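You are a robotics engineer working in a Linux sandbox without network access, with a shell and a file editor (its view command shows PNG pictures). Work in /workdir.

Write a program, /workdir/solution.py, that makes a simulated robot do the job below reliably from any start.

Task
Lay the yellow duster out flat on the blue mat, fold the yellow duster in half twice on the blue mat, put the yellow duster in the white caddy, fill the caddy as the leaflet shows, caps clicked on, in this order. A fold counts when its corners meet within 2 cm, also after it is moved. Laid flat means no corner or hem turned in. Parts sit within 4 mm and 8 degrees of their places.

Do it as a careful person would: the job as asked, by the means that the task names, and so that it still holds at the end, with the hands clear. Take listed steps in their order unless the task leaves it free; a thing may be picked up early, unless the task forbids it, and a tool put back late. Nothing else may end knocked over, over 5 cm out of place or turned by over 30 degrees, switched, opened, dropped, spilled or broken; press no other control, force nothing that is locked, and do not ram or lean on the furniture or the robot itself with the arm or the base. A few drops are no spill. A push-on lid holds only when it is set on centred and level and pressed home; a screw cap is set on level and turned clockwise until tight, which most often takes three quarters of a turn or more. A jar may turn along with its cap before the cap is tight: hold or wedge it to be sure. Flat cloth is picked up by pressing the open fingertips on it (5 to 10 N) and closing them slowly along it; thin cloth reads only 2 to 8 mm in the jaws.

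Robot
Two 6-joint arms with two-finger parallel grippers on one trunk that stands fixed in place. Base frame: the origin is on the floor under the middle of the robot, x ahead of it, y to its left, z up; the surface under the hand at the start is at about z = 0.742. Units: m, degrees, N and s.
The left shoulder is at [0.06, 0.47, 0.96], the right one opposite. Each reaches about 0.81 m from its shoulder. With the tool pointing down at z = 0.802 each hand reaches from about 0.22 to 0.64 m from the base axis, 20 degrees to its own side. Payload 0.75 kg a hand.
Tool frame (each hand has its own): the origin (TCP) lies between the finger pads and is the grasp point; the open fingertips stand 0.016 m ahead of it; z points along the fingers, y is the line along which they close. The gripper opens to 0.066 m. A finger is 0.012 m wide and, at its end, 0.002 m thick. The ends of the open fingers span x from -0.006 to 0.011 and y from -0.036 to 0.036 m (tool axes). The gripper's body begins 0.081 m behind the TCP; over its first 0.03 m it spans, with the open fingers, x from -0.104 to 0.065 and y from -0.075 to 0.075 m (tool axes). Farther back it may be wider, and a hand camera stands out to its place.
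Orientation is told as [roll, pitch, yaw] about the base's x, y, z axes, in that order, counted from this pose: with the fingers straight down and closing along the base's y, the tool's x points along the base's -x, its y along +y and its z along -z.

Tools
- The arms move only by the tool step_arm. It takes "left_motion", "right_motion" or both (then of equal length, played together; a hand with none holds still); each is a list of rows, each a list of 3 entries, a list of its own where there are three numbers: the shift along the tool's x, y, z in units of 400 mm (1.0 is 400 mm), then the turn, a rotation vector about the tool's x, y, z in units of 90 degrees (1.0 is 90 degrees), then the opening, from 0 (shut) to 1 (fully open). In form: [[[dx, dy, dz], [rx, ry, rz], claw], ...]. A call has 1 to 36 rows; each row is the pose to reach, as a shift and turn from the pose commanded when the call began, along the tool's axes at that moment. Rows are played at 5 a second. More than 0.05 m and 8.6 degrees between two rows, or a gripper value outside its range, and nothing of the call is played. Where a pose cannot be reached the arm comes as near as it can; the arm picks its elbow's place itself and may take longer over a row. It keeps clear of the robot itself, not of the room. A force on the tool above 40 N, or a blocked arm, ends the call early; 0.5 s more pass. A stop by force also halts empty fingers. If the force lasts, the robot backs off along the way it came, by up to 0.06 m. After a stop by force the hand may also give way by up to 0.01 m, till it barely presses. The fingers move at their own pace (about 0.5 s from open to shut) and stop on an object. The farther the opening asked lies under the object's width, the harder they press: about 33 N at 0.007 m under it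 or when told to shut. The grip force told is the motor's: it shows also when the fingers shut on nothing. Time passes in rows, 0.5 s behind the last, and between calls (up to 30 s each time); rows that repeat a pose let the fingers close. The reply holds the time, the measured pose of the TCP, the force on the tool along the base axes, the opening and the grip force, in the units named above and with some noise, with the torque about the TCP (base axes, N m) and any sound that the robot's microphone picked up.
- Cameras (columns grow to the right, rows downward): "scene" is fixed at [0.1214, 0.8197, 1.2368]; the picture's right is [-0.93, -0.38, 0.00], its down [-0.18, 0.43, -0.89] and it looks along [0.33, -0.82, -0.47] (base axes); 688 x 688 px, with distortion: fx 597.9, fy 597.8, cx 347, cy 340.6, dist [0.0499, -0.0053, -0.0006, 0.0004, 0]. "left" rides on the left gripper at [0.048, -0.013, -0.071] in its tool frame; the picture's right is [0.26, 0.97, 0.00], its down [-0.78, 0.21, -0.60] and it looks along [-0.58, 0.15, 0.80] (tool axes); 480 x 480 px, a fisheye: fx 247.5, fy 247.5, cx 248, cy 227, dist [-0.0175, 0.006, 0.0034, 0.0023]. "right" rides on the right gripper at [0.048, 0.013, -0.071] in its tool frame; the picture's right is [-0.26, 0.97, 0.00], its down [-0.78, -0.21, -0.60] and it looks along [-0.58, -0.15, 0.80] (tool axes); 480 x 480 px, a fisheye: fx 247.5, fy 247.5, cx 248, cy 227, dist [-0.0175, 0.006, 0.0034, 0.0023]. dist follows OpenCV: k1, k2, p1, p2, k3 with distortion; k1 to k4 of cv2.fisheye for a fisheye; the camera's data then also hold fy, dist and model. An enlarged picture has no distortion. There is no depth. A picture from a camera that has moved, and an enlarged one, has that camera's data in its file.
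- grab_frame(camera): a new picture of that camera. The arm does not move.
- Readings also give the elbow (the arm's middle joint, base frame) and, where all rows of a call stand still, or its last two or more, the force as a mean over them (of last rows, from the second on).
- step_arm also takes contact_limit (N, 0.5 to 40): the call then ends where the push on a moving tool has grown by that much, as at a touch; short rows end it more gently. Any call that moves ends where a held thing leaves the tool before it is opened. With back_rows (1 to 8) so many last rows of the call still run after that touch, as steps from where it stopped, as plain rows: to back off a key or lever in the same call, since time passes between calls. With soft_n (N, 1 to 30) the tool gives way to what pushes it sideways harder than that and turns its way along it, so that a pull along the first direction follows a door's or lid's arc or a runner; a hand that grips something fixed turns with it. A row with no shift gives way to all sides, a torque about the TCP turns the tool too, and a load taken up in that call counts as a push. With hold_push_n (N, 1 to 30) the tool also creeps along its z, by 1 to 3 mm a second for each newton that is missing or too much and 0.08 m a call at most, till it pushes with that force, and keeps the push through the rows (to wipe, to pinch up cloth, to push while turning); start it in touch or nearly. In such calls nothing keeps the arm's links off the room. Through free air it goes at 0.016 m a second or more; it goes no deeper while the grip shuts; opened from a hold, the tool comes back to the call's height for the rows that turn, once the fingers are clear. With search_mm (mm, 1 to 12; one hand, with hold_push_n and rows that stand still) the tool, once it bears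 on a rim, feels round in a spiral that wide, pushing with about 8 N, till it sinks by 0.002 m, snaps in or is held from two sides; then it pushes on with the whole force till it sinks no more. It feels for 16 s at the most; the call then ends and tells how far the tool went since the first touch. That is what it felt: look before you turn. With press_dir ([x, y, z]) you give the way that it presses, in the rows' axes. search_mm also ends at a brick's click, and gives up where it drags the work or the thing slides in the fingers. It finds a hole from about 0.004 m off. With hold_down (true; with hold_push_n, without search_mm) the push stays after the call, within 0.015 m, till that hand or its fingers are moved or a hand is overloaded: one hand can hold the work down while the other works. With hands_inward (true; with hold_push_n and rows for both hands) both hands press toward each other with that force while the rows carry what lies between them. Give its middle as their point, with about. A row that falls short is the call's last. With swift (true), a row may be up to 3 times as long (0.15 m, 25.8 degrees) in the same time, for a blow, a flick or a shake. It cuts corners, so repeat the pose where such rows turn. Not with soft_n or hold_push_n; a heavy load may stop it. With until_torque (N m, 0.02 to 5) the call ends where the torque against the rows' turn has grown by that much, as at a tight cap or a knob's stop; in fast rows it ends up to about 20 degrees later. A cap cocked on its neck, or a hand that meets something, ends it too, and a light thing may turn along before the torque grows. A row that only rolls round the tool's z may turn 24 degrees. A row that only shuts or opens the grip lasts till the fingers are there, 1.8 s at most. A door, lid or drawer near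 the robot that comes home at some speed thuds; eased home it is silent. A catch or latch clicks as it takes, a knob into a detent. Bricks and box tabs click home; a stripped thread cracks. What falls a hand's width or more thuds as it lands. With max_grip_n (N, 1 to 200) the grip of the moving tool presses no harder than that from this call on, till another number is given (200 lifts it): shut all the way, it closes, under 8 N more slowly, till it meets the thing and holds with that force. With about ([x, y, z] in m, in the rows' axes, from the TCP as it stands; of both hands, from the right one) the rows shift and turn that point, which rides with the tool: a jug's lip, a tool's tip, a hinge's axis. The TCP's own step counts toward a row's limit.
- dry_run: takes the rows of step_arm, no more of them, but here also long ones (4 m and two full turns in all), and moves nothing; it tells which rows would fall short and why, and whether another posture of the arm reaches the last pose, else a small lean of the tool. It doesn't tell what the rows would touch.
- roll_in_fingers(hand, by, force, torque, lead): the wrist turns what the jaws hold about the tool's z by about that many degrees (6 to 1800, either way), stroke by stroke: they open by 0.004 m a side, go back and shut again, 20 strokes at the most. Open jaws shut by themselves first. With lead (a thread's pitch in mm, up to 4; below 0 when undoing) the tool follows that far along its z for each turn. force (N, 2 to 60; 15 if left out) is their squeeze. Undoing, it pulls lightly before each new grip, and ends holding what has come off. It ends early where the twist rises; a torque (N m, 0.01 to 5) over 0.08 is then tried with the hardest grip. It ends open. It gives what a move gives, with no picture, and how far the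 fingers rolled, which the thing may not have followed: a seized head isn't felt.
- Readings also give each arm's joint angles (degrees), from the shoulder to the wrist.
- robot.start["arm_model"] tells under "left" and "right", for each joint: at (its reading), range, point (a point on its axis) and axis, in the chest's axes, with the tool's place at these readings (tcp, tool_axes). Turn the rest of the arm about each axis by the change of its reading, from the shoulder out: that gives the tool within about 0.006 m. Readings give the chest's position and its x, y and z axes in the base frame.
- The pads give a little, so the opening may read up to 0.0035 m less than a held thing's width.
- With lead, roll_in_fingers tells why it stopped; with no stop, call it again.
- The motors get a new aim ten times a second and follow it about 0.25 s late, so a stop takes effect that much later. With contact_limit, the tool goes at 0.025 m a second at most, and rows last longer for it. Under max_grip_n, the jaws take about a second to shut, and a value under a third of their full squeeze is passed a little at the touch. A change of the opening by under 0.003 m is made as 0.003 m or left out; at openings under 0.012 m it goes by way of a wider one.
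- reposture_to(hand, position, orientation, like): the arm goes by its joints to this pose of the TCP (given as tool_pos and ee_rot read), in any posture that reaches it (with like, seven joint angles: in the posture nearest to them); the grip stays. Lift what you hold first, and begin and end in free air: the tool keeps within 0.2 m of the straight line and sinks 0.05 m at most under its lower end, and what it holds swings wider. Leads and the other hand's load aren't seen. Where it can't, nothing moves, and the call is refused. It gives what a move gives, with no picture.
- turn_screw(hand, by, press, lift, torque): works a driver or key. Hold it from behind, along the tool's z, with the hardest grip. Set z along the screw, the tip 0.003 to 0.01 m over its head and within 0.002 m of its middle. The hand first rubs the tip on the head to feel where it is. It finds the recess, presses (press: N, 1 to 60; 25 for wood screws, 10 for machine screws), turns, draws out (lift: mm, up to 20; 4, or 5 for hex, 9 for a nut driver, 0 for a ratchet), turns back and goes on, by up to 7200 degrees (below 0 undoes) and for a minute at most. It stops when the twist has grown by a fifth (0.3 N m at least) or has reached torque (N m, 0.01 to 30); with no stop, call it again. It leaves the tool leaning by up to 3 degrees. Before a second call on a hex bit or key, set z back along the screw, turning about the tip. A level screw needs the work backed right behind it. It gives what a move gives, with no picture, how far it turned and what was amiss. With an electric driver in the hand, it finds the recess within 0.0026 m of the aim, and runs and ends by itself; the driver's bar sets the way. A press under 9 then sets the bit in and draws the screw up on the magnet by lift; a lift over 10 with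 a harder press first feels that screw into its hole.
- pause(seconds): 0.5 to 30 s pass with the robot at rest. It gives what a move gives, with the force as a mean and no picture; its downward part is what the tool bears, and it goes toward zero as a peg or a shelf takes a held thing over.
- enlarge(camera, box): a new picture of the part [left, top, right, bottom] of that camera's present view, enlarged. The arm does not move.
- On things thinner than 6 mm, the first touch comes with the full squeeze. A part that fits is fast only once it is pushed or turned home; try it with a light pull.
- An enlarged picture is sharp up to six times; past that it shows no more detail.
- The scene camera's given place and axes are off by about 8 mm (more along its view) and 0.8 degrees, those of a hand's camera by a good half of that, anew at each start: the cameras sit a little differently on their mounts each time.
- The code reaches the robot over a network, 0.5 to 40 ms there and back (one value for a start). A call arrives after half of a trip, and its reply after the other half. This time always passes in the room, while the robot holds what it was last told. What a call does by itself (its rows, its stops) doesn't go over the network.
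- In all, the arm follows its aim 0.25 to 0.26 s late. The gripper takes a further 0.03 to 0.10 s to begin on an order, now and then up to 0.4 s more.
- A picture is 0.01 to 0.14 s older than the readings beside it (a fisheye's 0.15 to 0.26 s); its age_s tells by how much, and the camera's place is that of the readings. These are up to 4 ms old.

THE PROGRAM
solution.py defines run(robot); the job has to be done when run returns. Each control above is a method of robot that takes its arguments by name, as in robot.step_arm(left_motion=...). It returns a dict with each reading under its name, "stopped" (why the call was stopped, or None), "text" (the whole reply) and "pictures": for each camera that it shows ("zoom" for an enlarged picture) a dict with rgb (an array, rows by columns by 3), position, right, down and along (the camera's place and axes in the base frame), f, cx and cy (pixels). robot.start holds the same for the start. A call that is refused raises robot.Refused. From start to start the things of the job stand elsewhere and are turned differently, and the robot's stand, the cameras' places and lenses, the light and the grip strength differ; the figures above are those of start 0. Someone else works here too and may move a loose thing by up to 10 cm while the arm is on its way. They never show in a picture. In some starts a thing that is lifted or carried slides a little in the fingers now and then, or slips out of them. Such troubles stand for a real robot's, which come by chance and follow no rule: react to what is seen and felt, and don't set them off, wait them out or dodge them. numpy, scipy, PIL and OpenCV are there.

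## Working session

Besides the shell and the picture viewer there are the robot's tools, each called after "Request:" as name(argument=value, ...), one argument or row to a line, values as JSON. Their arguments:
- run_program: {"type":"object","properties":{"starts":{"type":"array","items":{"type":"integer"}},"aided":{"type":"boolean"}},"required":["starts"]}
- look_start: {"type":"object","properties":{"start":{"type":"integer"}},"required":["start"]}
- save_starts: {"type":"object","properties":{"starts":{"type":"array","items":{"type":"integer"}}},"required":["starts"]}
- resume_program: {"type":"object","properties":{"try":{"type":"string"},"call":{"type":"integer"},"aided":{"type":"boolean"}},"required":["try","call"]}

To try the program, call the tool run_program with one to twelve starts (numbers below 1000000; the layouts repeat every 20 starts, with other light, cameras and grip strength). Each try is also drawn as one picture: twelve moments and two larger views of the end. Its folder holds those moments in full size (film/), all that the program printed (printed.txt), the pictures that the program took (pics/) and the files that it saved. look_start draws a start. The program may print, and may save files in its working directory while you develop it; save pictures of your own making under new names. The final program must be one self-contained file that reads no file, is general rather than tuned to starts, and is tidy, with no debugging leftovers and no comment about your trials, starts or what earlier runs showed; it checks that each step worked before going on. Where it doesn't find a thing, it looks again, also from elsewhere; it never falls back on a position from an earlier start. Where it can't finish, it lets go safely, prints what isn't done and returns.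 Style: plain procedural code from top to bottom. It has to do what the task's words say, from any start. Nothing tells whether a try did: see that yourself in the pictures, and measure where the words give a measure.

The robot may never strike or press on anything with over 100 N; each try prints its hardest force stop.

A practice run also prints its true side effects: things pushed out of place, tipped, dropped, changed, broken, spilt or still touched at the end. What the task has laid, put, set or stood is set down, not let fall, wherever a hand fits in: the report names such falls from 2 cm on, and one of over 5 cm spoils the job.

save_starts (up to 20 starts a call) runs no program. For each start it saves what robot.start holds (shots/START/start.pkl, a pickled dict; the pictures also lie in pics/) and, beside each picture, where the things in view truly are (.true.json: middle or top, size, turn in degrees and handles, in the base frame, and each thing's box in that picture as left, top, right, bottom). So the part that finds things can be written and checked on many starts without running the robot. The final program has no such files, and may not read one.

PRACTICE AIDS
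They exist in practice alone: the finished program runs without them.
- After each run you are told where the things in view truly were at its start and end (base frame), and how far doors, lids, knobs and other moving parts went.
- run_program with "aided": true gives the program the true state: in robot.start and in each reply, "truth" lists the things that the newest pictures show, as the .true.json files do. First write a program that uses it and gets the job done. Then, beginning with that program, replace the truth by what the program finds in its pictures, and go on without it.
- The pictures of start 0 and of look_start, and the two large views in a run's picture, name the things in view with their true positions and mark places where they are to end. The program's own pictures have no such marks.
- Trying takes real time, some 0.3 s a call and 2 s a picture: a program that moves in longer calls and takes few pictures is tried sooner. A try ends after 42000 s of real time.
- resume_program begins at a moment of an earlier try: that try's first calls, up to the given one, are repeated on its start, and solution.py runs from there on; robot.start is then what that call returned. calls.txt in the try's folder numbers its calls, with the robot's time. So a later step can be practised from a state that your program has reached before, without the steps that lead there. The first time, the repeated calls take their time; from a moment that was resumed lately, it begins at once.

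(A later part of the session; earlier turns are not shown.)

```bash
cd /workdir && cat src/d_camera.py src/e_calib.py src/f_clear.py
```

```text
# ---------------------------------------------------------------- cameras


def camera_axes(picture):
    u, _, v = np.linalg.svd(np.array([picture["right"], picture["down"], picture["along"]]).T)
    return u @ v


def place_view(view):
    """Give a view the true place and axes of its camera."""
    name = view["camera"]
    if name == "scene":
        view["p"] = view["position"] + S["scene_fix"][:3]
        view["R"] = rotvec(S["scene_fix"][3:]) @ camera_axes(view)
    else:
        view["tool"] = forward(name, view["q"] + S["offset"][name])[:2]
        p, R = mount_pose(name, S["mount"][name])
        view["p"], view["R"] = view["tool"][0] + view["tool"][1] @ p, view["tool"][1] @ R
    return view


def mount_pose(hand, fix):
    p, R = S["mount_read"][hand]
    return p + fix[:3], rotvec(fix[3:]) @ R


def look(camera, around=None):
    """A new picture with its camera's true pose; with points given, the part that shows them, enlarged."""
    robot = S["robot"]
    if around is None:
        reply = robot.grab_frame(camera=camera)
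    else:
        whole = place_view(dict(S["lens"][camera], camera=camera, q=S["joints"].get(camera)))
        size = whole["rgb"].shape[0]
        pixels = np.clip(project(whole, around), 0, size)
        side = np.clip(np.ptp(pixels, axis=0).max(), size / 6, size)
        corner = np.clip((pixels.min(0) + pixels.max(0) - side) / 2, 0, size - side)
        reply = robot.enlarge(camera=camera, box=[int(b) for b in np.r_[corner, corner + side]])
    view = dict(reply["pictures"][camera if around is None else "zoom"], camera=camera)
    if camera != "scene":
        p, R = S["mount_read"][camera]
        tool_axes = camera_axes(view) @ R.T
        view["q"] = inverse(camera, view["position"] - tool_axes @ p, tool_axes, S["joints"][camera])
    return place_view(view)


def camera_rays(view, pixels):
    """Unit rays in the camera's own axes."""
    d = (np.asarray(pixels, float).reshape(-1, 2) - [view["cx"], view["cy"]]) / [view["f"], view.get("fy", view["f"])]
    if view.get("model") == "fisheye":
        k, r = view["dist"], np.maximum(norm(d), 1e-9)
        t = r
        for _ in range(8):
            t = r / (1 + t ** 2 * (k[0] + t ** 2 * (k[1] + t ** 2 * (k[2] + t ** 2 * k[3]))))
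        return np.c_[d * (np.sin(t) / r)[:, None], np.cos(t)]
    if "dist" in view and len(d):
        d = cv2.undistortPoints(d[:, None], np.eye(3), np.asarray(view["dist"], float))[:, 0]
    return unit(np.c_[d, np.ones(len(d))])


def camera_pixels(view, X):
    """Pixels of points given in the camera's own axes."""
    if view.get("model") == "fisheye":
        k, r = view["dist"], np.maximum(np.hypot(X[..., 0], X[..., 1]), 1e-9)
        t = np.minimum(np.arctan2(r, X[..., 2]), 1.5)
        s = t * (1 + t ** 2 * (k[0] + t ** 2 * (k[1] + t ** 2 * (k[2] + t ** 2 * k[3])))) / r
        x, y = X[..., 0] * s, X[..., 1] * s
    else:
        depth = np.maximum(X[..., 2], 1e-3)
        x, y = np.clip(X[..., 0] / depth, -2, 2), np.clip(X[..., 1] / depth, -2, 2)
        if "dist" in view:
            k, r2 = view["dist"], x * x + y * y
            s = 1 + r2 * (k[0] + r2 * (k[1] + r2 * k[4]))
            x, y = x * s + 2 * k[2] * x * y + k[3] * (r2 + 2 * x * x), y * s + k[2] * (r2 + 2 * y * y) + 2 * k[3] * x * y
    return np.stack([x * view["f"] + view["cx"], y * view.get("fy", view["f"]) + view["cy"]], -1)


def project(view, points):
    return camera_pixels(view, (np.asarray(points, float) - view["p"]) @ view["R"])


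def rays(view, pixels):
    return camera_rays(view, pixels) @ view["R"].T


def on_plane(view, pixels, z):
    d = rays(view, pixels)
    return view["p"] + d * ((z - view["p"][2]) / np.minimum(d[:, 2], -1e-3))[:, None]


def sample(image, pixels, outside=0):
    """Values of an image at an (n, m, 2) array of pixels."""
    pixels = pixels.astype(np.float32)
    return cv2.remap(image, pixels[..., 0], pixels[..., 1], cv2.INTER_LINEAR, borderValue=(outside,) * 3)


def hsv(view):
    """Hue in degrees, saturation from 0 to 1 and value, with the table white-balanced to grey 160."""
    if "hsv" not in view:
        rgb = cv2.GaussianBlur(view["rgb"].astype(np.float32), (0, 0), 0.8) * np.float32(S["gain"].get(view["camera"], 1))
        view["hsv"] = cv2.split(cv2.cvtColor(rgb, cv2.COLOR_RGB2HSV))
    return view["hsv"]


def disc(radius):
    return cv2.getStructuringElement(cv2.MORPH_ELLIPSE, (2 * radius + 1, 2 * radius + 1))


def tidy(mask, radius=1):
    return cv2.morphologyEx(mask.astype(np.uint8), cv2.MORPH_OPEN, disc(radius)) > 0


def grow(mask, radius):
    return cv2.dilate(mask.astype(np.uint8), disc(radius)) > 0


def mat_mask(view):
    h, s, v = hsv(view)
    return tidy((h > 196) & (h < 244) & (s > 0.27) & (v > 45))


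def balance_white(views):
    """Take each camera's colour cast from the grey table round the mat."""
    greys = {}
    for view in views:
        mat, (h, s, v) = mat_mask(view), hsv(view)
        if mat.sum() > 1000:
            ring = grow(mat, 8) & ~grow(mat, 3) & (s < 0.25) & (v > np.median(v[mat]))
            greys.setdefault(view["camera"], []).append(view["rgb"][ring])
    for camera, pixels in greys.items():
        if len(np.vstack(pixels)) > 200:
            S["gain"][camera] = 160 / np.median(np.vstack(pixels), axis=0)


# ---------------------------------------------------------------- calibration on the mat's edges and the fingers

FINGER_EDGES = np.array([[[7.53, 2.14, 16.08], [11.29, 23.25, -14.0]],      # outline of a finger, from its pad (mm)
                         [[7.53, 1.21, 16.08], [-3.01, 1.21, 16.08]],
                         [[-3.01, 1.21, 16.08], [-17.84, 5.47, -24.0]]]) / 1000

# Offset from the mat's middle (outward to the hand's own side), height, heading off the arm's line, tilt, twist.
CALIBRATION_POSES = [(-0.13, 0.14, 1.05, 0, 5, 0), (-0.05, 0.16, 0.98, -15, 15, -50), (-0.06, 0.13, 0.91, 15, 25, -10),
                     (-0.14, 0.13, 0.92, 0, 0, 45), (-0.12, 0.20, 1.02, -20, 20, 85), (-0.16, 0.15, 1.06, 20, -12, 20),
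                     (-0.10, 0.13, 0.95, 10, 35, 30)]


def mat_border(view):
    """Sub-pixel points of the mat's outline: those against the table, and those against something dark."""
    mask = mat_mask(view)
    outlines = [c[:, 0] for c in cv2.findContours(mask.astype(np.uint8), cv2.RETR_EXTERNAL, cv2.CHAIN_APPROX_NONE)[0] if cv2.contourArea(c) > 600]
    if not outlines:
        return np.zeros((0, 2)), np.zeros((0, 2))
    points = np.vstack(outlines)[::2]
    gy, gx = np.gradient(cv2.GaussianBlur(mask.astype(np.float32), (0, 0), 2.5))
    outward = -unit(np.c_[gx[points[:, 1], points[:, 0]], gy[points[:, 1], points[:, 0]]])
    steps = np.arange(-4, 4.6, 0.5)
    profile = sample(view["rgb"].astype(np.float32), points[:, None] + outward[:, None] * steps[:, None])
    inner, outer = profile[:, :2].mean(1), profile[:, -2:].mean(1)
    found = []
    for channel, keep in ((0, (outer[:, 0] > inner[:, 0] + 35) & (np.ptp(outer, axis=1) < 0.25 * outer.max(1))),
                          (2, outer[:, 2] < 0.6 * inner[:, 2])):
        share = np.clip((profile[keep, :, channel] - inner[keep, channel, None]) / (outer - inner)[keep, channel, None], 0, 1)
        found.append(points[keep] + outward[keep] * (steps[-1] + 0.25 - share.sum(1) * 0.5)[:, None])
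    return found


def mat_corners(mat, inset=0.0):
    signs = np.array([[-1, -1], [1, -1], [1, 1], [-1, 1]])
    return np.c_[mat[:2] + (signs * (MAT_HALF - inset)) @ turn_z(mat[2])[:2, :2].T, np.full(4, MAT_Z)]


def off_segments(directions, starts, ends):
    """Signed angle from each ray to the nearest of some segments, all as seen from the origin."""
    a, b = unit(starts), unit(ends)
    n = unit(np.cross(a, b))
    across = directions @ n.T
    beyond = np.maximum(0, np.maximum(-directions @ np.cross(n, a).T, directions @ np.cross(n, b).T))
    gap = np.hypot(across, beyond)
    pick = np.arange(len(gap)), gap.argmin(1)
    return gap[pick] * np.sign(across[pick])


def off_mat(view, mat):
    corners = mat_corners(mat) - view["p"]
    return off_segments(view["border"] @ view["R"].T, corners, np.roll(corners, -1, 0)) * 250


def finger_edges(opening):
    edges = FINGER_EDGES + [0, opening / 2, 0]
    return np.concatenate([edges, edges * [1, -1, 1]])


def off_fingers(hand, directions):
    p, R = mount_pose(hand, S["mount"][hand])
    edges = finger_edges(JAW) - p
    return off_segments(directions @ R.T, edges[:, 0], edges[:, 1]) * 250


def thin_out(points, most):
    return points[::int(np.ceil(max(len(points), 1) / most))]


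def find_mat(views):
    """The mat's middle and turn, roughly, from cameras that are not calibrated yet."""
    blue = np.vstack([on_plane(v, thin_out(np.argwhere(mat_mask(v))[:, ::-1], 3000), MAT_Z) for v in views])
    blue = blue[(blue[:, 0] > 0.15) & (blue[:, 0] < 0.95) & (np.abs(blue[:, 1]) < 0.5)]
    if len(blue) < 300:
        return None
    return np.r_[np.percentile(blue[:, :2], [2, 98], axis=0).mean(0), 0.0]


def fit_calibration(views):
    """Fit joint offsets, camera mounts and the mat's place. Returns the share of the mat's edge points that fit."""
    fingers = {hand: [np.zeros((0, 3))] for hand in HANDS}
    for view in views:
        table_side, dark_side = mat_border(view)
        view["border"] = camera_rays(view, thin_out(table_side, 90))
        if view["camera"] in HANDS:
            seen = camera_rays(view, dark_side)
            p, R = S["mount_read"][view["camera"]]
            tips = unit(np.array([[0.003, JAW / 2, 0.016], [0.003, -JAW / 2, 0.016]]) - p) @ R
            fingers[view["camera"]].append(seen[(seen @ tips.T).max(1) > np.cos(0.27)])
    fingers = {hand: thin_out(np.vstack(f), 150) for hand, f in fingers.items()}
    arm_spread = [0.02] * 6 + [0.005] * 3 + [0.006] * 3
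    spread = np.array(arm_spread * 2 + [0.007] * 3 + [0.01] * 3 + [0.05, 0.05, 1.0])
    guess = np.r_[np.zeros(30), S["mat"]]

    def apply(x):
        x = guess + x * spread
        for i, hand in enumerate(HANDS):
            S["offset"][hand], S["mount"][hand] = x[12 * i:12 * i + 6], x[12 * i + 6:12 * i + 12]
        S["scene_fix"], S["mat"] = x[24:30], x[30:]
        return np.concatenate([off_mat(place_view(v), S["mat"]) for v in views])

    def errors(x, scale, finger_weight):
        e = np.concatenate([apply(x)] + [finger_weight * off_fingers(h, fingers[h]) for h in HANDS])
        return np.r_[np.sign(e) * scale * np.sqrt(np.log1p((e / scale) ** 2)), x * max(1.5, scale)]

    x = np.zeros(33)
    for scale, finger_weight in ((12, 0), (3, 0.3), (1.5, 0.7), (1, 1)):
        x = least_squares(errors, x, args=(scale, finger_weight), max_nfev=8, ftol=1e-4).x
    return np.mean(np.abs(apply(x)) < 1.5)


def rest_pose(hand):
    p = np.array([0.33, 0.40 * SIDE[hand], 1.05])
    return p, facing(bearing(hand, p)), JAW


def calibrate():
    """Learn how the arms and the cameras differ from what they report, and where the mat lies."""
    lifted = {h: [(at_height(pose(h)[0], max(pose(h)[0][2], 1.0)), None, JAW)] for h in HANDS}
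    middle = np.array([0.5, 0.0, 0.0])
    for hand in HANDS:
        find_track(hand)
    views = []
    for attempt in range(3):
        for i, (dx, dy, z, swing, tilt, twist) in enumerate(CALIBRATION_POSES):
            goals = {}
            for hand in HANDS:
                p = np.array([middle[0] + dx - 0.02 * attempt, middle[1] + SIDE[hand] * dy, z])
                R = facing(bearing(hand, p) + SIDE[hand] * swing, tilt, SIDE[hand] * twist)
                while not reachable(hand, p, R, 0.02):
                    p = p - 0.01 * at_height(direction(bearing(hand, p)), 0)
                goals[hand] = lifted.pop(hand, []) + [(p, R, JAW)]
            move(goals, hold=1)
            views += [look(hand) for hand in HANDS]
            if i == 0:
                views.append(look("scene"))
                found = find_mat(views)
                middle = middle if found is None else found
        S["mat"] = find_mat(views)
        if S["mat"] is not None and fit_calibration(views) > 0.75:
            for hand in HANDS:
                p, R, opening = S["aim"][hand]
                S["aim"][hand] = (*forward(hand, inverse(hand, p, R) + S["offset"][hand])[:2], opening)
            balance_white(views)
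            return
    raise GiveUp("the blue mat was not found")




# ---------------------------------------------------------------- keeping clear

PARTS = {"bottle": (0.016, 0.101), "tube": (0.013, 0.082), "brush": (0.011, 0.086), "blower": (0.022, 0.115),
         "bottle cap": (0.0135, 0.030), "tube cap": (0.0135, 0.015)}      # radius and height


def obstacles(without=()):
    """Balls that fill out the standing parts, the caddy's walls and the edge of the robot's own platform."""
    balls = [[0.13, y, 0.80, 0.045] for y in np.arange(-0.6, 0.61, 0.04)]
    for name, foot in S["parts"].items():
        if name not in without:
            radius, height = PARTS[name]
            balls += [[foot[0], foot[1], foot[2] + z, radius + 0.002] for z in np.arange(height - 0.6 * radius, 0, -radius)]
    if "caddy" in S and "caddy" not in without:
        rim = caddy_point([[-0.102, 0.102], [0.165, 0.102], [0.165, -0.102], [-0.102, -0.102], [-0.102, 0.102]])
        balls += [[p[0], p[1], 0.759, 0.012] for a, b in zip(rim, rim[1:]) for p in np.linspace(a, b, 16)]
    return np.array(balls)


def caddy_point(local):
    """From the caddy's own plan, whose origin is the middle of the tray, to the base frame."""
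    return S["caddy"][:2] + np.asarray(local, float) @ turn_z(S["caddy"][2])[:2, :2].T


def room_gap(goal, without=()):
    return gap(hand_balls(*goal), obstacles(without))


def way_gap(ways):
    """The least gap between the two arms as they follow equally long lists of waypoints from where they are."""
    ways = {hand: [S["aim"][hand]] + ways.get(hand, []) for hand in HANDS}
    legs = max(len(way) for way in ways.values()) - 1
    ways = {hand: way + [way[-1]] * (legs + 1 - len(way)) for hand, way in ways.items()}
    return min(arms_gap(*[blend(ways[hand][i], ways[hand][i + 1], t) for hand in HANDS])
               for i in range(legs) for t in (0.2, 0.4, 0.6, 0.8, 1.0))


def raised(goal, by):
    return goal[0] + by * UP, goal[1], goal[2]


def pulled_in(hand, p, R, margin=0.01):
    """The nearest point to p, toward the shoulder, that the hand reaches with these axes."""
    for _ in range(60):
        if norm(p - 0.2 * R[:, 2] - S["shoulder"][hand]) < ARM_SPAN - margin:
            break
        p = p - 0.005 * at_height(direction(bearing(hand, p)), 0)
    return p


def travel(goals, hold=0):
    """Take hands to a pose, or a list of them, by way of a height that clears the table's things, and clear of each other."""
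    def way(hand, back):
        rest = goals[hand] if isinstance(goals[hand], list) else [goals[hand]]
        points = []
        for p, R, opening in (S["aim"][hand], rest[0]):
            p = at_height(p, max(p[2], 0.89)) - back * at_height(direction(bearing(hand, p)), 0)
            points.append((pulled_in(hand, p, R, 0), R, opening))
        return points + rest

    for back in (0.0, 0.06, 0.12, 0.18):
        ways = {hand: way(hand, back) for hand in goals}
        if way_gap(ways) > 0.012:
            break
    return move(ways, hold=hold)
```

```bash
cd /workdir && cat src/g_clothsee.py src/h_clothdo.py
```

```text
# ---------------------------------------------------------------- seeing the duster

SIDE_LENGTH = 0.307
CELL = 0.0015
PLAN = np.stack([*np.meshgrid(np.arange(0.15, 0.87, CELL), np.arange(-0.6, 0.68, CELL), indexing="ij")], -1)


def cloth_mask(view):
    h, s, v = hsv(view)
    sure = tidy((h > 40) & (h < 62) & (s > 0.5) & (v > 25), 2)
    return tidy((h > 38) & (h < 90) & (s > 0.25) & grow(sure, 8))


def bare_mask(view):
    """Where the mat, the table or the caddy is seen."""
    h, s, v = hsv(view)
    return ((h > 150) & (h < 250) & (s > 0.15) & (v > 50) & ((h > 196) | (s < 0.4))) | ((s < 0.3) & (v > 100))


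def footprint(views, heights):
    """The cells of the plan over which, at one of the heights, some camera sees the duster and none sees past it."""
    masks = [(cloth_mask(view), bare_mask(view)) for view in views]
    found = np.zeros(PLAN.shape[:2], bool)
    for z in heights:
        points = np.dstack([PLAN, np.full(PLAN.shape[:2], MAT_Z + z)])
        seen, past = np.zeros_like(found), np.zeros_like(found)
        for view, (cloth, bare) in zip(views, masks):
            pixels = project(view, points)
            seen |= sample(cloth.astype(np.float32), pixels) > 0.5
            past |= sample((bare & ~cloth).astype(np.float32), pixels) > 0.5
        found |= seen & ~past
    labels, count = ndimage.label(tidy(found, 2))
    sizes = np.bincount(labels.ravel())[1:]
    return ndimage.binary_fill_holes(labels == 1 + sizes.argmax()) if count and sizes.max() * CELL ** 2 > 0.004 else None


def outline_of(cells, spacing=0.002):
    """Evenly spaced points round a footprint, anticlockwise."""
    contour = max(cv2.findContours(cells.astype(np.uint8), cv2.RETR_EXTERNAL, cv2.CHAIN_APPROX_NONE)[0], key=len)[:, 0]
    points = ndimage.gaussian_filter1d(PLAN[contour[:, 1], contour[:, 0]], 1.0, axis=0, mode="wrap")
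    if cv2.contourArea(points.astype(np.float32), True) < 0:
        points = points[::-1]
    points = np.vstack([points, points[:1]])
    along = np.r_[0, np.cumsum(norm(np.diff(points, axis=0)))]
    marks = np.arange(0, along[-1], spacing)
    return np.c_[np.interp(marks, along, points[:, 0]), np.interp(marks, along, points[:, 1])]


def cross(a, b):
    return a[..., 0] * b[..., 1] - a[..., 1] * b[..., 0]


def inner_angles(outline, span):
    ahead, behind = np.roll(outline, -span, 0) - outline, np.roll(outline, span, 0) - outline
    return np.degrees(np.arctan2(cross(ahead, behind), (ahead * behind).sum(1))) % 360


def straight_run(points):
    """How far a string of points goes on straight from its first."""
    for count in range(8, len(points), 2):
        if np.abs(cross(points[:count] - points[0], unit(points[count] - points[0]))).max() > 0.003 + 0.00004 * count:
            break
    return norm(points[count] - points[0])


def outline_tips(outline):
    """The outline's convex vertices: place, inward direction, angle, bluntness and the lengths of their sides."""
    angles = inner_angles(outline, 10)
    found = []
    for i in np.flatnonzero((angles < 140) & (angles == ndimage.minimum_filter1d(angles, 21, mode="wrap"))):
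        ahead = np.roll(outline, -i, 0)
        behind = np.roll(ahead[::-1], 1, 0)
        a, b = unit(ahead[13] - ahead[3]), unit(behind[13] - behind[3])
        angle = np.degrees(np.arctan2(cross(a, b), a @ b))
        meeting = ahead[3] + a * cross(behind[3] - ahead[3], b) / (cross(a, b) + 1e-9)
        found.append(dict(at=outline[i], inward=unit(unit(ahead[12] - ahead[0]) + unit(behind[12] - behind[0])), angle=angle,
                          blunt=min(norm(outline - meeting).min(), 0.03), index=i,
                          sides=(straight_run(ahead[:180]), straight_run(behind[:180]))))
    return found


def survey_pose(hand, centre, height=1.13):
    heading = bearing(hand, centre)
    out = min(0.46, norm(centre[:2] - S["shoulder"][hand][:2]) - 0.13)
    return at_height(S["shoulder"][hand][:2] + out * direction(heading), height), facing(heading, 8), JAW


def box_round(centre, half, top=MAT_Z):
    return np.array([[centre[0] + a * half, centre[1] + b * half, z] for a in (-1, 0, 1) for b in (-1, 0, 1) for z in (MAT_Z, top)])


def quad_of(outline):
    """The four corners of a roughly rectangular outline, anticlockwise, and those of the least rectangle round it."""
    box = cv2.boxPoints(cv2.minAreaRect((outline * 1000).astype(np.float32))).astype(float) / 1000
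    box = box if cross(box[1] - box[0], box[2] - box[1]) > 0 else box[::-1]
    outward = unit(box - np.roll(box, 1, 0)) + unit(box - np.roll(box, -1, 0))
    return outline[(outline @ outward.T).argmax(0)], box


def describe_cloth(views, heights=(0.002, 0.012, 0.024)):
    cells = footprint(views, heights)
    if cells is None:
        return None
    outline = outline_of(cells)
    corners, box = quad_of(outline)
    return dict(views=views, cells=cells, outline=outline, tips=outline_tips(outline), centre=PLAN[cells].mean(0),
                area=cells.sum() * CELL ** 2, corners=corners, box=box)


def survey(centre, half=0.25):
    """Look down on the duster with all three cameras."""
    travel({hand: survey_pose(hand, centre) for hand in HANDS}, hold=1)
    views = [look(camera, box_round(centre, half)) for camera in HANDS]
    look("scene", box_round(centre, half))  #DBG
    return describe_cloth(views)


# ---------------------------------------------------------------- handling the duster

V = dict(grip=None, turn=0, short=0.0)  #DBG


def tips_at(xy, z, R, opening):
    return tcp_for(at_height(xy, z), R), R, opening


def yaw_of(R):
    """The heading of a tool, apart from its lean."""
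    axis = np.cross(R[:, 2], -UP)
    upright = rotvec(unit(axis) * np.arccos(np.clip(-R[2, 2], -1, 1))) @ R
    return angle_of(-upright[:, 0])


def pinch_options(hand, xy, ridge, opening, strict=1.0, wish=None, low=(0, 0)):
    """Poses for a pinch at xy whose ridge runs about along a heading, as (cost, pose), the cheapest first.

    The fingers catch best when they lean. The finger on the side that low points to is set lower by so many degrees."""
    options, room = [], obstacles()
    toward = bearing(hand, xy)
    for off in np.arange(-90, 270, 15):
        heading = toward + wrap(ridge + off - toward)
        roll = np.radians(np.dot(low, direction(heading - 90)))
        least = least_tilt(hand, [at_height(xy, MAT_Z + 0.01), at_height(xy, MAT_Z + 0.06)], heading, margin=0.006)
        for tilt in [] if least is None else sorted({max(least, tilt) for tilt in (0, 12, 18, 30, 42)}):
            lift = 0.0055 * np.sin(np.radians(tilt)) + opening / 2 * abs(roll) - 0.001
            goal = tips_at(xy, MAT_Z + lift, rotvec(roll * at_height(direction(heading), 0)) @ facing(heading, tilt), opening)
            clear = min(gap(hand_balls(*raised(goal, z)), room) for z in (0, 0.04))
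            if clear > 0.004 and reachable(hand, *goal[:2]):
                cost = strict * (wrap(off, 180) / 25) ** 2 + ((tilt - 18) / (40 if tilt > 18 else 14)) ** 2 + max(0, 1 - clear / 0.02)
                options.append((cost + (wrap(heading - (toward if wish is None else wish)) / 90) ** 2, goal))
    return sorted(options, key=lambda option: option[0])


def corner_options(hand, at, inward, inset=0.022, strict=1.0, wish=None, wider=0.0):
    """The fingers straddle the corner and fold it along its bisector, from which it springs flat again."""
    return pinch_options(hand, at + inset * inward, angle_of(inward), 2 * inset - 0.004 + wider, strict, wish)


def pair_poses(options):
    """The cheapest pair of a left and a right option that keeps the arms apart, as (cost, poses), or None."""
    balls = {hand: [arm_balls(hand, *goal) for _, goal in options[hand][:25]] for hand in HANDS}
    pairs = sorted((options["left"][i][0] + options["right"][j][0], i, j)
                   for i in range(len(balls["left"])) for j in range(len(balls["right"])))
    for cost, i, j in pairs:
        if gap(balls["left"][i], balls["right"][j]) > 0.02:
            return cost, {"left": options["left"][i][1], "right": options["right"][j][1]}
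    return None


def pinch(goals):
    """Press the fingertips down and draw them together. Tells whether every hand has cloth."""
    hands = list(goals)
    travel({h: [raised(goal, 0.05), raised(goal, 0.02), raised(goal, 0.011)] for h, goal in goals.items()})
    settle(hands, 0.002, 1)
    f0 = {h: S['reply'][h + '_force'][2] for h in hands}  #DBG
    if not move({h: raised(goal, -6 * give(h, *goal[:2])) for h, goal in goals.items()}, step=0.008):
        f1 = {h: S['reply'][h + '_force'][2] for h in hands}; t0 = S['reply']['t']  #DBG
        for _ in range(3):
            set_jaws({h: 0.0 for h in hands}, hold=1, max_grip_n=V['grip'])
            dbg('pinched', round(S['reply']['t'] - t0, 1), *[(h[0], round(f1[h] - f0[h], 1), width(h), S['reply'][h + '_grip_force']) for h in hands])  #DBG
            if not all(has_cloth(h) for h in hands) or all(S["reply"][h + "_grip_force"] > 0.7 * V['grip'] for h in hands):
                break
    if all(has_cloth(h) for h in hands):
        move({h: (goal[0] + 0.025 * UP,) for h, goal in goals.items()}, step=0.02)
    dbg('lifted', *[(h[0], width(h), S['reply'][h + '_grip_force']) for h in hands])  #DBG
    return all(has_cloth(h) for h in hands)


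def has_cloth(hand):
    return 0.0008 < width(hand) < 0.02


def let_go(hands, opening=0.045):
    """Open the fingers and lift them off."""
    set_jaws({h: opening for h in hands})
    move({h: (S["aim"][h][0] - 0.02 * S["aim"][h][1][:, 2] + 0.035 * UP,) for h in hands}, step=0.03)


def holding(hand, xy, height, yaw, lean=10):
    """A pose with the shut fingertips at xy, so high over the mat, leaning outward as nearly so far as the reach allows."""
    toward = bearing(hand, xy)
    steepest = None
    for tilt in sorted(np.arange(0, 66, 2.5), key=lambda tilt: abs(tilt - lean)):
        goal = tips_at(xy, MAT_Z + height, facing(toward, tilt, np.clip(wrap(yaw - toward), -150, 150)), 0.0)
        body = hand_balls(goal[0], goal[1], 0.045)
        if steepest is None or (body[:, 2] - body[:, 3])[body[:, 3] > 0.02].min() > MAT_Z + 0.006:
            if reachable(hand, goal[0], goal[1], 0.008):
                return goal
            steepest = goal if steepest is None or goal[1][2, 2] > steepest[1][2, 2] else steepest
    if norm(xy - S["shoulder"][hand][:2]) < 0.5:
        steepest = tips_at(xy, MAT_Z + height, facing(toward, 0, np.clip(wrap(yaw - toward), -150, 150)), 0.0)
    p = pulled_in(hand, steepest[0], steepest[1], 0)
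    if norm(p - steepest[0]) > 0.004: dbg('short', hand, np.round(xy, 3), round(height, 3), norm(p - steepest[0]).round(3))  #DBG
    return p, steepest[1], 0.0


def carry(ways, step=0.04, **options):
    """Take the fingertips through waypoints (xy, height, yaw), leaning the hands apart as far as needed."""
    for lean in (10, 20, 30, 40, 50):
        poses = {hand: [holding(hand, *point, lean) for point in way] for hand, way in ways.items()}
        if way_gap(poses) > 0.015:
            break
    if lean > 10: dbg('lean', lean, way_gap(poses).round(3))  #DBG
    return move(poses, step=step, **options)


def grip_of(hand):
    """Where the fingertips are meant to be, and the tool's heading."""
    p, R, _ = S["aim"][hand]
    return (p + R @ TIP)[:2], yaw_of(R)


def line_ways(marks):
    """Waypoints for two hands that hold a line.

    A mark is the line's middle, height, heading (right to left) and length, and how far the hands turn toward each other."""
    (left, left_yaw), (right, right_yaw) = grip_of("left"), grip_of("right")
    first = angle_of(left - right)
    return {hand: [(np.asarray(middle) + SIDE[hand] * span / 2 * direction(heading), height, yaw + wrap(heading - first) - SIDE[hand] * turn)
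                   for middle, height, heading, span, turn in marks] for hand, yaw in zip(HANDS, (left_yaw, right_yaw))}


def hang_up(middle, height, heading, slack=0.0, turn=0):
    """Lift the held line, turn it and take it to a place."""
    left, right = grip_of("left")[0], grip_of("right")[0]
    start, first = (left + right) / 2, angle_of(left - right)
    return carry(line_ways([(start + t * (middle - start), h * height, first + t * wrap(heading - first), norm(left - right) - slack, t * turn)
                            for t, h in ((0, 0.4), (0.15, 0.75), (0.4, 1), (0.7, 1), (1, 1))]))


def held_span():
    return norm(grip_of("left")[0] - grip_of("right")[0])


def work_centre():
    """Where the middle of the flat duster is to lie: on the mat, and in reach of both hands."""
    slack = MAT_HALF - SIDE_LENGTH / 2 - 0.02
    return S["mat"][:2] + np.clip([0.45, 0.0] - S["mat"][:2], -slack, slack)


def drag_out(hand):
    """Let the duster hang from one hand, then draw it down along the mat's diagonal."""
    side, centre = SIDE[hand], work_centre()
    start = np.array([max(centre[0] - 0.17, S["mat"][0] - 0.2), centre[1] - side * 0.16])
    for reach in np.arange(0.16, 0.0, -0.02):
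        end = centre + [0.15, side * reach]
        if room_gap(holding(hand, end, 0.02, bearing(hand, end))) > 0.03:
            break
    here, yaw = grip_of(hand)
    other = {OTHER[hand]: [rest_pose(OTHER[hand])] * 3}
    move({hand: [holding(hand, here, h, yaw + t * wrap(bearing(hand, here) - yaw), 35 * t) for h, t in ((0.15, 0.2), (0.3, 0.6), (0.5, 1))], **other})
    move({hand: holding(hand, start, 0.44, bearing(hand, start), 35)}, hold=2)
    points = [(start + t * (end - start), h) for t, h in ((0.4, 0.24), (0.85, 0.05), (1, 0.022))]
    carry({hand: [(xy, h, bearing(hand, xy)) for xy, h in points]})
    let_go([hand])


def stretch(most):
    """Draw the hands apart till the duster is taut between them. Returns their distance then."""
    def apart(by, **options):
        return move({h: (S["aim"][h][0] + [0, SIDE[h] * by / 2, 0],) for h in HANDS}, **options)

    apart(0.016, step=0.004)
    if most > held_span() and apart(most - held_span(), step=0.005, contact_limit=5):
        dbg('taut', held_span(), *[(width(h), S['reply'][h + '_force']) for h in HANDS])  #DBG
        for hand in HANDS:
            find_track(hand)
        return held_span() - 0.006
    return held_span()


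def lay_down(start, end, height, span, turn=0):
    """Draw the hanging duster down from start to end, the held line across the way and clear of what stands about."""
    left, right = grip_of("left")[0], grip_of("right")[0]
    heading = angle_of(left - right)
    aside = 0.5 * np.sign(S["mat"][1] - end[1] - 0.01) * direction(heading)
    for slack in np.arange(0, max(0.001, span - 0.28), 0.02):
        marks = [(start + t * (end - start) + t * slack * aside, max(0.022, h * height), heading, span - min(1, 1.3 * t) * slack, turn * t ** 4)
                 for t, h in ((0.05, 0.88), (0.45, 0.46), (0.86, 0.11), (1, 0))]
        ways = line_ways(marks)
        if min(room_gap(holding(hand, *point)) for hand in HANDS for point in ways[hand][2:]) > 0.025:
            break
    carry(ways, step=0.035)
    dbg('laid', round(slack, 2), *[(width(h), (miss(h) * 1000).round(1).tolist()) for h in HANDS])  #DBG
    let_go(HANDS)


def spread_away():
    """Lift the duster by two points and lay it down away from the robot."""
    centre = work_centre()
    near = np.array([max(0.27, centre[0] - 0.21), centre[1]])
    hang_up(near, 0.33, 90, 0.02)
    span = stretch(0.39)
    lay_down(near, centre + [0.15 if span < 0.33 else 0.12, 0], 0.33, span)


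def spread_toward():
    """Lift the duster by its near corners and lay it down toward the robot."""
    centre = work_centre()
    far = np.array([min(centre[0] + 0.21, 0.69), centre[1]])
    span = SIDE_LENGTH - V['inset'] * 2 ** 0.5 - V['slack']
    hang_up(far, 0.32, 90, held_span() - span, V['turn'])
    lay_down(far, centre - [span / 2, 0], 0.32, span, -V['turn'])
```

```bash
cd /workdir && cat src/i_unfold.py src/j_fold.py dev/e6.py dev/devtools.py build.py snaps.py
```

```text
# ---------------------------------------------------------------- laying the duster out


def best_single(cloth, hands):
    """The hand and pose with which to take the duster by its likeliest corner, or None."""
    choices = []
    for tip in cloth["tips"]:
        for hand in hands:
            for cost, goal in corner_options(hand, tip["at"], tip["inward"], strict=0.3)[:1]:
                choices.append((tip["corner"] - 0.05 * cost, hand, goal))
    return max(choices, key=lambda choice: choice[0])[1:] if choices else None


def best_pair(cloth):
    """Poses with which to take the duster by the two tips that promise to open it best, and the tips; or None."""
    pairs = []
    for left in cloth["tips"]:
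        for right in cloth["tips"]:
            line = left["at"] - right["at"]
            if norm(line) > 0.15 and abs(wrap(angle_of(line) - 90)) < 110:
                pairs.append((promise(cloth, left, right), wrap(angle_of(line) - 90), left, right))
    best = None
    for worth, skew, left, right in sorted(pairs, key=lambda pair: -pair[0]):
        if best is not None and worth < best[0]:
            break
        found = pair_poses({h: corner_options(h, tip["at"], tip["inward"], strict=0.1 + 0.9 * (tip["blunt"] < 0.004), wish=skew - SIDE[h] * 35)
                            for h, tip in zip(HANDS, (left, right))})
        if found and (best is None or worth - 0.02 * found[0] > best[0]):
            best = worth - 0.02 * found[0], found[1], (left, right)
    return best and best[1:]


def look_at_heap(centre):
    views = [look("scene", box_round(centre, 0.2, 0.82))]
    for shift in ([0.06, 0.05], [0.0, -0.12]):
        p = at_height(centre + shift, 1.02)
        travel({"left": (p, facing(bearing("left", p)), JAW)}, hold=1)
        views.insert(0, look("left", box_round(centre, 0.16)))
    return describe_cloth(views)


# ---------------------------------------------------------------- folding the duster and putting it away


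def by_nearness(corners):
    """Near left, near right, far left and far right corner."""
    turns = [np.roll(corners, -i, 0) for i in range(4)]
    near_left, near_right, far_right, far_left = max(turns, key=lambda c: unit(c[2] + c[3] - c[0] - c[1])[0])
    return {"left": near_left, "right": near_right}, {"left": far_left, "right": far_right}


def near_corner_poses(cloth, inset, wider=0.0):
    near, far = by_nearness(cloth["corners"])
    inward = {h: unit(unit(far[h] - near[h]) + unit(near[OTHER[h]] - near[h])) for h in HANDS}
    found = pair_poses({h: corner_options(h, near[h], inward[h], inset, 3, None, wider) for h in HANDS})
    return found and found[1]


def first_fold(cloth):
    """Lift the duster by the middles of its sides, so that it falls in half, and lay it down lengthwise."""
    near, far = by_nearness(cloth["corners"])
    middles = {h: (near[h] + far[h]) / 2 for h in HANDS}
    across = unit(middles["left"] - middles["right"])
    outer = "right" if S["mat"][0] < 0.54 or S["mat"][1] < 0.05 else "left"
    side, S["ridge"] = SIDE[outer], outer
    found = pair_poses({h: pinch_options(h, middles[h] - SIDE[h] * 0.013 * across, angle_of(across), V['mid'], 20, side * 90) for h in HANDS})
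    if not found or not pinch(found[1]):
        return False
    x = S["mat"][0] - MAT_HALF[0] + 0.015 + SIDE_LENGTH / 2
    end = np.array([x, S["mat"][1] + np.clip(side * 0.11 - S["mat"][1], 0.025 - MAT_HALF[1], MAT_HALF[1] - 0.025)])
    start = end - [max(0, x - 0.48), side * 0.19]
    span = held_span()
    hang_up(start, 0.17, 90 - side * 90)
    tcloth('hang')  #DBG
    lay_down(start, end, 0.17, span)
    return True


def fold_over(ends):
    """Carry each hand's hold in an arc to its end."""
    ways = {}
    for hand, end in ends.items():
        start, yaw = grip_of(hand)
        rise = 0.42 * norm(end - start)
        ways[hand] = [(start + t * (end - start), max(h * rise, 0.03), yaw - SIDE[hand] * 45 * t)
                      for t, h in ((0.12, 0.42), (0.32, 0.85), (0.5, 1), (0.68, 0.85), (0.88, 0.5), (1, 0))]
    carry(ways, step=0.03)
    dbg('folded', *[(width(h), (miss(h) * 1000).round(1)) for h in ends])  #DBG
    look('scene', box_round(end, 0.15, 0.85)); tcloth('held')  #DBG
    let_go(list(ends))


def second_fold(cloth):
    """Lift the strip by its middle, so that it falls in half, and lay it down toward the robot."""
    near, far = by_nearness(cloth["corners"])
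    if V['second'] == 'two':
        goals = near_corner_poses(cloth, 0.023, 0.014)
        if not goals or not pinch(goals):
            return False
        ends = {}
        for hand in goals:
            along, inset = unit(far[hand] - near[hand]), grip_of(hand)[0] - near[hand]
            ends[hand] = far[hand] + inset - 2 * (inset @ along) * along
        fold_over(ends)
        return True
    closed, loose = S["ridge"], OTHER[S["ridge"]]
    middles = {h: (near[h] + far[h]) / 2 for h in HANDS}
    out = unit(middles[loose] - middles[closed])
    skew = V['skew'] * SIDE[loose]
    found = pair_poses({closed: pinch_options(closed, middles[closed] + 0.012 * out, angle_of(out), 0.045, 5),
                        loose: pinch_options(loose, middles[loose] - (0.03 * np.cos(np.radians(skew)) - V['outside']) * out, angle_of(out) - 90 - skew, 0.06, 20, None, V['roll'] * out)})
    if not found or not pinch(found[1]):
        return False
    end = np.array([max(S["mat"][0] - MAT_HALF[0] + 0.03, 0.35), cloth["centre"][1]])
    span = held_span()
    hang_up(end + [0.19, 0], 0.175, 90)
    look('scene', box_round(end + [0.19, 0], 0.12, 0.95)); tcloth('hang')  #DBG
    lay_down(end + [0.19, 0], end, 0.175, span)
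    return True


def put_away(cloth, stack):
    """Take the folded duster up and lay it in the tray."""
    corners, centre = cloth["corners"], cloth["centre"]
    travel({"left": rest_pose("left")})
    for how in (V['put'], 'edge', 'closed'):
        i = norm(corners - stack).argmin()
        if how == 'edge':
            at = sum(by_nearness(corners)[0].values()) / 2
            out = unit(at - centre)
            options = pinch_options("right", at - 0.025 * out, angle_of(out) + 90, 0.064, 20, None, 6 * out)
        else:
            at = corners[i if how == 'stack' else (i + 2) % 4]
            options = corner_options("right", at, unit(centre - at), 0.027, 3, None, 0.014)
        if options:
            break
    dbg('put', how, len(options))  #DBG
    if not options or not pinch({"right": options[0][1]}):
        return False
    here, yaw = grip_of("right")
    square = S["caddy"][2] + (0 if how == 'edge' else 45)
    turn = wrap(square - angle_of(at - centre), 90)
    out, tray = direction(angle_of(at - centre) + turn), caddy_point([0, 0])
    start, end = tray - (norm(at - centre) + 0.003) * out, tray + norm(here - centre) * out
    length = norm(end - start)
    carry({"right": [(here + 0.4 * (centre - here), 0.5 * length, yaw), (centre, length + 0.06, yaw), (start, length + 0.06, yaw + turn)]}, hold=2)
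    tcloth('over'); look('scene', box_round(start, 0.15, 1.0))  #DBG
    carry({"right": [(start + t * (end - start), max(0.03, h * length), yaw + turn) for t, h in ((0, 1.08), (0.15, 0.85), (0.6, 0.42), (1, 0))]}, step=0.025)
    let_go(["right"])
    return True
def oracle(cloth):
    C=true_corners()
    for t in cloth['tips']:
        d=norm(C[:,:2]-t['at']); t['which']=d.argmin(); t['corner']=float(d.min()<0.022)*(1-8*d.min())+0.1*np.exp(-((t['angle']-80)/40)**2)
def promise(cloth,a,b):
    d=norm(a['at']-b['at']); k=(a['which']-b['which'])%4
    if min(a['corner'],b['corner'])>0.5 and k: return a['corner']*b['corner']*(0.5 if k==2 else 1)
    return (a['corner']+0.3)*(b['corner']+0.3)*min(d/0.3,1.2)*0.5
def marks(goals): return [g[0]+g[1]@TIP for g in goals.values()]
def gaps():
    C=true_corners(); return np.round([norm(C[i]-C[j])*1000 for i,j in ((0,1),(1,2),(2,3),(3,0),(0,2),(1,3))]).tolist()
def body(robot):
    k=start_no()//100
    V.update(grip=[15,20][k//6%2],turn=[45,0,45][k%3],inset=[0.017,0.022][k%2],slack=[0.008,0.016][k//2%2],mid=0.045,second='two' if k%4==3 else 'hang',
             skew=[0,0,35,0][k%4],roll=[4,2,4,0][k%4],outside=0.006,put=['edge','stack','closed'][k%3])
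    begin(robot); calibrate(); true_parts(); checkpoint('cal'); m=S['mat']; dbg(V)
    centre=m[:2]+[-0.135,0.34]
    for attempt in range(2):
        cloth=look_at_heap(centre); oracle(cloth)
        hand,goal=best_single(cloth,['left']); snap(cloth,marks({hand:goal}),'heap')
        if pinch({hand:goal}): break
        let_go([hand])
    drag_out(hand)
    flat=False; finals=0
    for i in range(8):
        cloth=survey(work_centre()); oracle(cloth); checkpoint('s%d'%i); op=truth('yellow duster')['lies_open']
        dbg('area',round(cloth['area']/0.09,3),op,gaps())
        flat=op>[0.95,0.95,0.92,0.88,0.88][min(finals,4)] and min(gaps())>[292,292,285,270,270][min(finals,4)]
        if flat or i==7: break
        near=by_nearness(cloth['corners'])[0]
        clean=all(norm(true_corners()[:,:2]-c).min()<0.012 for c in near.values()) and abs(norm(near['left']-near['right'])-0.30)<0.025 and op>0.7
        goals=near_corner_poses(cloth,V['inset'],0.004*(i%3)) if clean else None
        if not goals: clean=False; goals=(best_pair(cloth) or [None])[0]
        snap(cloth,marks(goals) if goals else (),'final' if clean else 'pair')
        if goals is None:
            hand,goal=best_single(cloth,HANDS); travel({OTHER[hand]:rest_pose(OTHER[hand])}); pinch({hand:goal}); drag_out(hand); continue
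        if not pinch(goals): let_go(HANDS); continue
        if clean: spread_toward(); finals+=1
        else: spread_away()
    snap(cloth,(),'flat' if flat else 'end')
    if not flat: return
    def attempt(step,tag,*a):
        nonlocal cloth
        for _ in range(2):
            ok=step(cloth,*a)
            if not ok: let_go(HANDS)
            cloth=survey(work_centre()); snap(cloth,(),tag+str(ok)); dbg(tag,ok,gaps()); checkpoint(tag)
            if ok: return True
    if not attempt(first_fold,'FOLD1') or not attempt(second_fold,'FOLD2'): return
    if not put_away(cloth,true_corners().mean(0)[:2]): let_go(['right']); return
    c=S['caddy'][:2]; travel({'right':survey_pose('right',c,1.05)},hold=1)
    snap(describe_cloth([look('right',box_round(c,0.2))]),(),'caddy'); dbg('CADDY',gaps())

# ================= development only =================
import os, pickle, time, json, traceback
np.set_printoptions(precision=4, suppress=True, linewidth=170)
DEV = dict(log=[], t0=time.time(), n=0)
def dbg(*a):
    with open('dbg.txt', 'a') as f:
        print('[%d %.0fs]' % (DEV['n'], S['reply']['t'] if 'reply' in S else 0), *a, file=f)
def start_no():
    return int(os.getcwd().split('start')[-1].split('_')[0])
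class Spy:
    def __init__(s, robot): s.r = robot; s.start = robot.start; s.Refused = robot.Refused
    def __getattr__(s, name):
        def call(**kw):
            r = getattr(s.r, name)(**kw)
            DEV['n'] += 1
            if r.get('truth'): DEV['truth'] = {**DEV.get('truth', {}), **{t['name'] + ('2' if t['name'] == 'white caddy' and 'centre' in t else ''): t for t in r['truth']}}
            e = {k: v for k, v in r.items() if k not in ('pictures',)}
            e.update(n=DEV['n'], wall=time.time() - DEV['t0'], call=name, kw=kw, aim=dict(S.get('aim', {})), command=dict(S.get('command', {})))
            DEV['log'].append(e)
            if r.get('stopped'): dbg('STOP', r['stopped'])
            for k in r:
                if 'sound' in k or 'heard' in k: dbg('SOUND', k, r[k])
            return r
        return call
def truth(name): return DEV['truth'][name]
_look = look
def look(camera, around=None):
    v = _look(camera, around)
    v['n'] = DEV['n']
    DEV['log'][-1]['view'] = {k: x for k, x in v.items() if k != 'rgb'}
    DEV['log'][-1]['view']['_live'] = v if 'mat' not in S else None
    return v
def state(): return {k: v for k, v in S.items() if k != 'robot'}
def checkpoint(name):
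    pickle.dump((DEV['n'], state()), open('ck_%s.pkl' % name, 'wb')); dbg('CHECKPOINT', name, DEV['n'])
def restore(robot, path):
    n, st = pickle.load(open(path, 'rb')); S.clear(); S.update(st); S['robot'] = robot; DEV['n'] = n
def dev_run(robot, body):
    spy = Spy(robot)
    DEV['truth'] = {t['name'] + ('2' if t['name'] == 'white caddy' and 'centre' in t else ''): t for t in robot.start.get('truth') or []}
    try: body(spy)
    except Exception:
        dbg(traceback.format_exc()); print(traceback.format_exc()[-400:])
    finally:
        for e in DEV['log']:
            if 'view' in e:
                live = e['view'].pop('_live')
                if live is not None: e['view'].update(p=live['p'], R=live['R'])
        dbg('wall', round(time.time() - DEV['t0']))
        pickle.dump((DEV['log'], state()), open('log.pkl', 'wb'))
def to_mine(p):
    t = truth('blue mat')['top']; p = np.array(p, float)
    return (p - [t[0], t[1], 0]) @ turn_z(S['mat'][2]).T + [S['mat'][0], S['mat'][1], 0]
def true_corners(): return to_mine(truth('yellow duster')['own_corners'])
def tcloth(tag=''):
    d = truth('yellow duster'); dbg(tag, 'open', d['lies_open'], 'top', d['top_z'], true_corners().round(3).tolist())
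def load_run(name):
    import glob
    d = glob.glob('/workdir/runs/' + name)[0]
    log, st = pickle.load(open(d + '/log.pkl', 'rb')); S.clear(); S.update(st)
    files = [f for f in sorted(glob.glob(d + '/pics/*.png'), key=lambda f: int(os.path.basename(f).split('_')[0])) if not os.path.basename(f).startswith('000')]
    es = [e for e in log if 'view' in e]
    files = files[len(files) - len(es):] if len(files) > len(es) else files
    for e, f in zip(es, files): e['view']['file'] = f; e['view']['truth'] = e.get('truth')
    return log, [e['view'] for e in es]
def img(v):
    if 'rgb' not in v: v['rgb'] = cv2.imread(v['file'])[..., ::-1].copy()
    return v
def grid(ims, cols, out='/workdir/v/a.png'):
    h = max(i.shape[0] for i in ims); w = max(i.shape[1] for i in ims)
    ims = [np.pad(i, ((0, h - i.shape[0]), (0, w - i.shape[1]), (0, 0))) for i in ims]
    while len(ims) % cols: ims.append(ims[0] * 0)
    cv2.imwrite(out, np.vstack([np.hstack(ims[i:i + cols]) for i in range(0, len(ims), cols)])[..., ::-1])
def true_parts():
    for n, t in [('bottle', 'screen mist bottle'), ('tube', 'swab tube'), ('brush', 'lens brush'), ('blower', 'air blower'), ('bottle cap', 'bottle cap'), ('tube cap', 'tube cap')]:
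        if t in DEV['truth']: S['parts'][n] = at_height(to_mine(truth(t)['centre']), 0.74)
    m = truth('blue mat')['top']; S['caddy'] = np.r_[to_mine([m[0] - .047, m[1] - .335, 0])[:2], S['mat'][2]]
def plan_image(cloth, marks=(), half=0.25, n=330, centre=None):
    c = cloth['centre'] if centre is None else centre
    xs = c[0] + np.linspace(half, -half, n); ys = c[1] + np.linspace(half, -half, n)
    P = np.stack([*np.meshgrid(xs, ys, indexing='ij'), np.full((n, n), MAT_Z)], -1)
    ims = [sample(v['rgb'], project(v, P)) for v in cloth['views'][:2]]
    im = np.ascontiguousarray(np.where((ims[0].max(2) < 0.6 * ims[-1].max(2))[..., None], ims[-1], ims[0]))
    px = lambda p: (int(round((c[1] + half - p[1]) / (2 * half) * (n - 1))), int(round((c[0] + half - p[0]) / (2 * half) * (n - 1))))
    for p in cloth['outline'][::3]: cv2.circle(im, px(p), 0, (255, 0, 0), -1)
    for i, t in enumerate(cloth['tips']): cv2.putText(im, str(i), px(t['at'] - 0.015 * t['inward'] + [-.005, .005]), 0, 0.4, (255, 255, 255), 1)
    for p in cloth.get('true', []): cv2.circle(im, px(p), 4, (255, 0, 255) if p[2] > 0.752 else (0, 0, 0), 1)
    for p in marks: cv2.drawMarker(im, px(p), (0, 255, 0), cv2.MARKER_CROSS, 9, 2)
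    return im
def snap(cloth, marks=(), tag=''):
    if 'yellow duster' in DEV.get('truth', {}) and DEV['log'][-1].get('truth') is not None:
        cloth['true'] = true_corners(); cloth['open'] = truth('yellow duster')['lies_open']
    im = plan_image(cloth, marks)
    cv2.putText(im, '%d n%d %s open %s' % (start_no(), DEV['n'], tag, cloth.get('open')), (3, 12), 0, 0.42, (255, 255, 255), 1)
    cv2.imwrite('snap_%04d.png' % DEV['n'], im[..., ::-1])
    pickle.dump({**{k: x for k, x in cloth.items() if k not in ('views', 'cells')}, 'tag': tag, 'marks': marks,
                 'views': [v['n'] for v in cloth['views']]}, open('cloth_%04d.pkl' % DEV['n'], 'wb'))
import sys, glob
# build.py [experiment.py]: concatenates src/*.py (+ devtools + experiment) into solution.py
code=''.join(open(f).read() for f in sorted(glob.glob('/workdir/src/*.py')))
lib=code+open('/workdir/dev/devtools.py').read()
open('/workdir/dev/sol.py','w').write(lib)
if len(sys.argv)>1: code=lib+'\n'+open(sys.argv[1]).read()+'\ndef run(robot):\n    dev_run(robot, body)\n'
else:
    import re
    code=re.sub(r'(?m)^.*#DBG\n','',code).rstrip()+'\n'
compile(code,'solution.py','exec')
open('/workdir/solution.py','w').write(code)
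import sys,glob,cv2,numpy as np
# snaps.py RUNGLOB [size] [first] [last]: one row of plan snapshots for each start
ds=sorted(glob.glob('/workdir/runs/'+sys.argv[1]),key=lambda d:(d.split('/')[-1][:3],int(d.split('start')[-1].split('_')[0])))
n=int(sys.argv[2]) if len(sys.argv)>2 else 260
a=int(sys.argv[3]) if len(sys.argv)>3 else 0; b=int(sys.argv[4]) if len(sys.argv)>4 else 99
rows=[[cv2.resize(cv2.imread(f),(n,n),interpolation=cv2.INTER_AREA) for f in sorted(glob.glob(d+'/snap_*.png'))[a:b]] for d in ds]
rows=[r for r in rows if r]
w=max(len(r) for r in rows); k=max(1,1700//(w*n))
rows=[np.hstack(r+[np.zeros((n,n,3),np.uint8)]*(w-len(r))) for r in rows]
while len(rows)%k: rows.append(rows[0]*0)
cv2.imwrite('/workdir/v/a.png',np.vstack([np.hstack(rows[i:i+k]) for i in range(0,len(rows),k)]))
```

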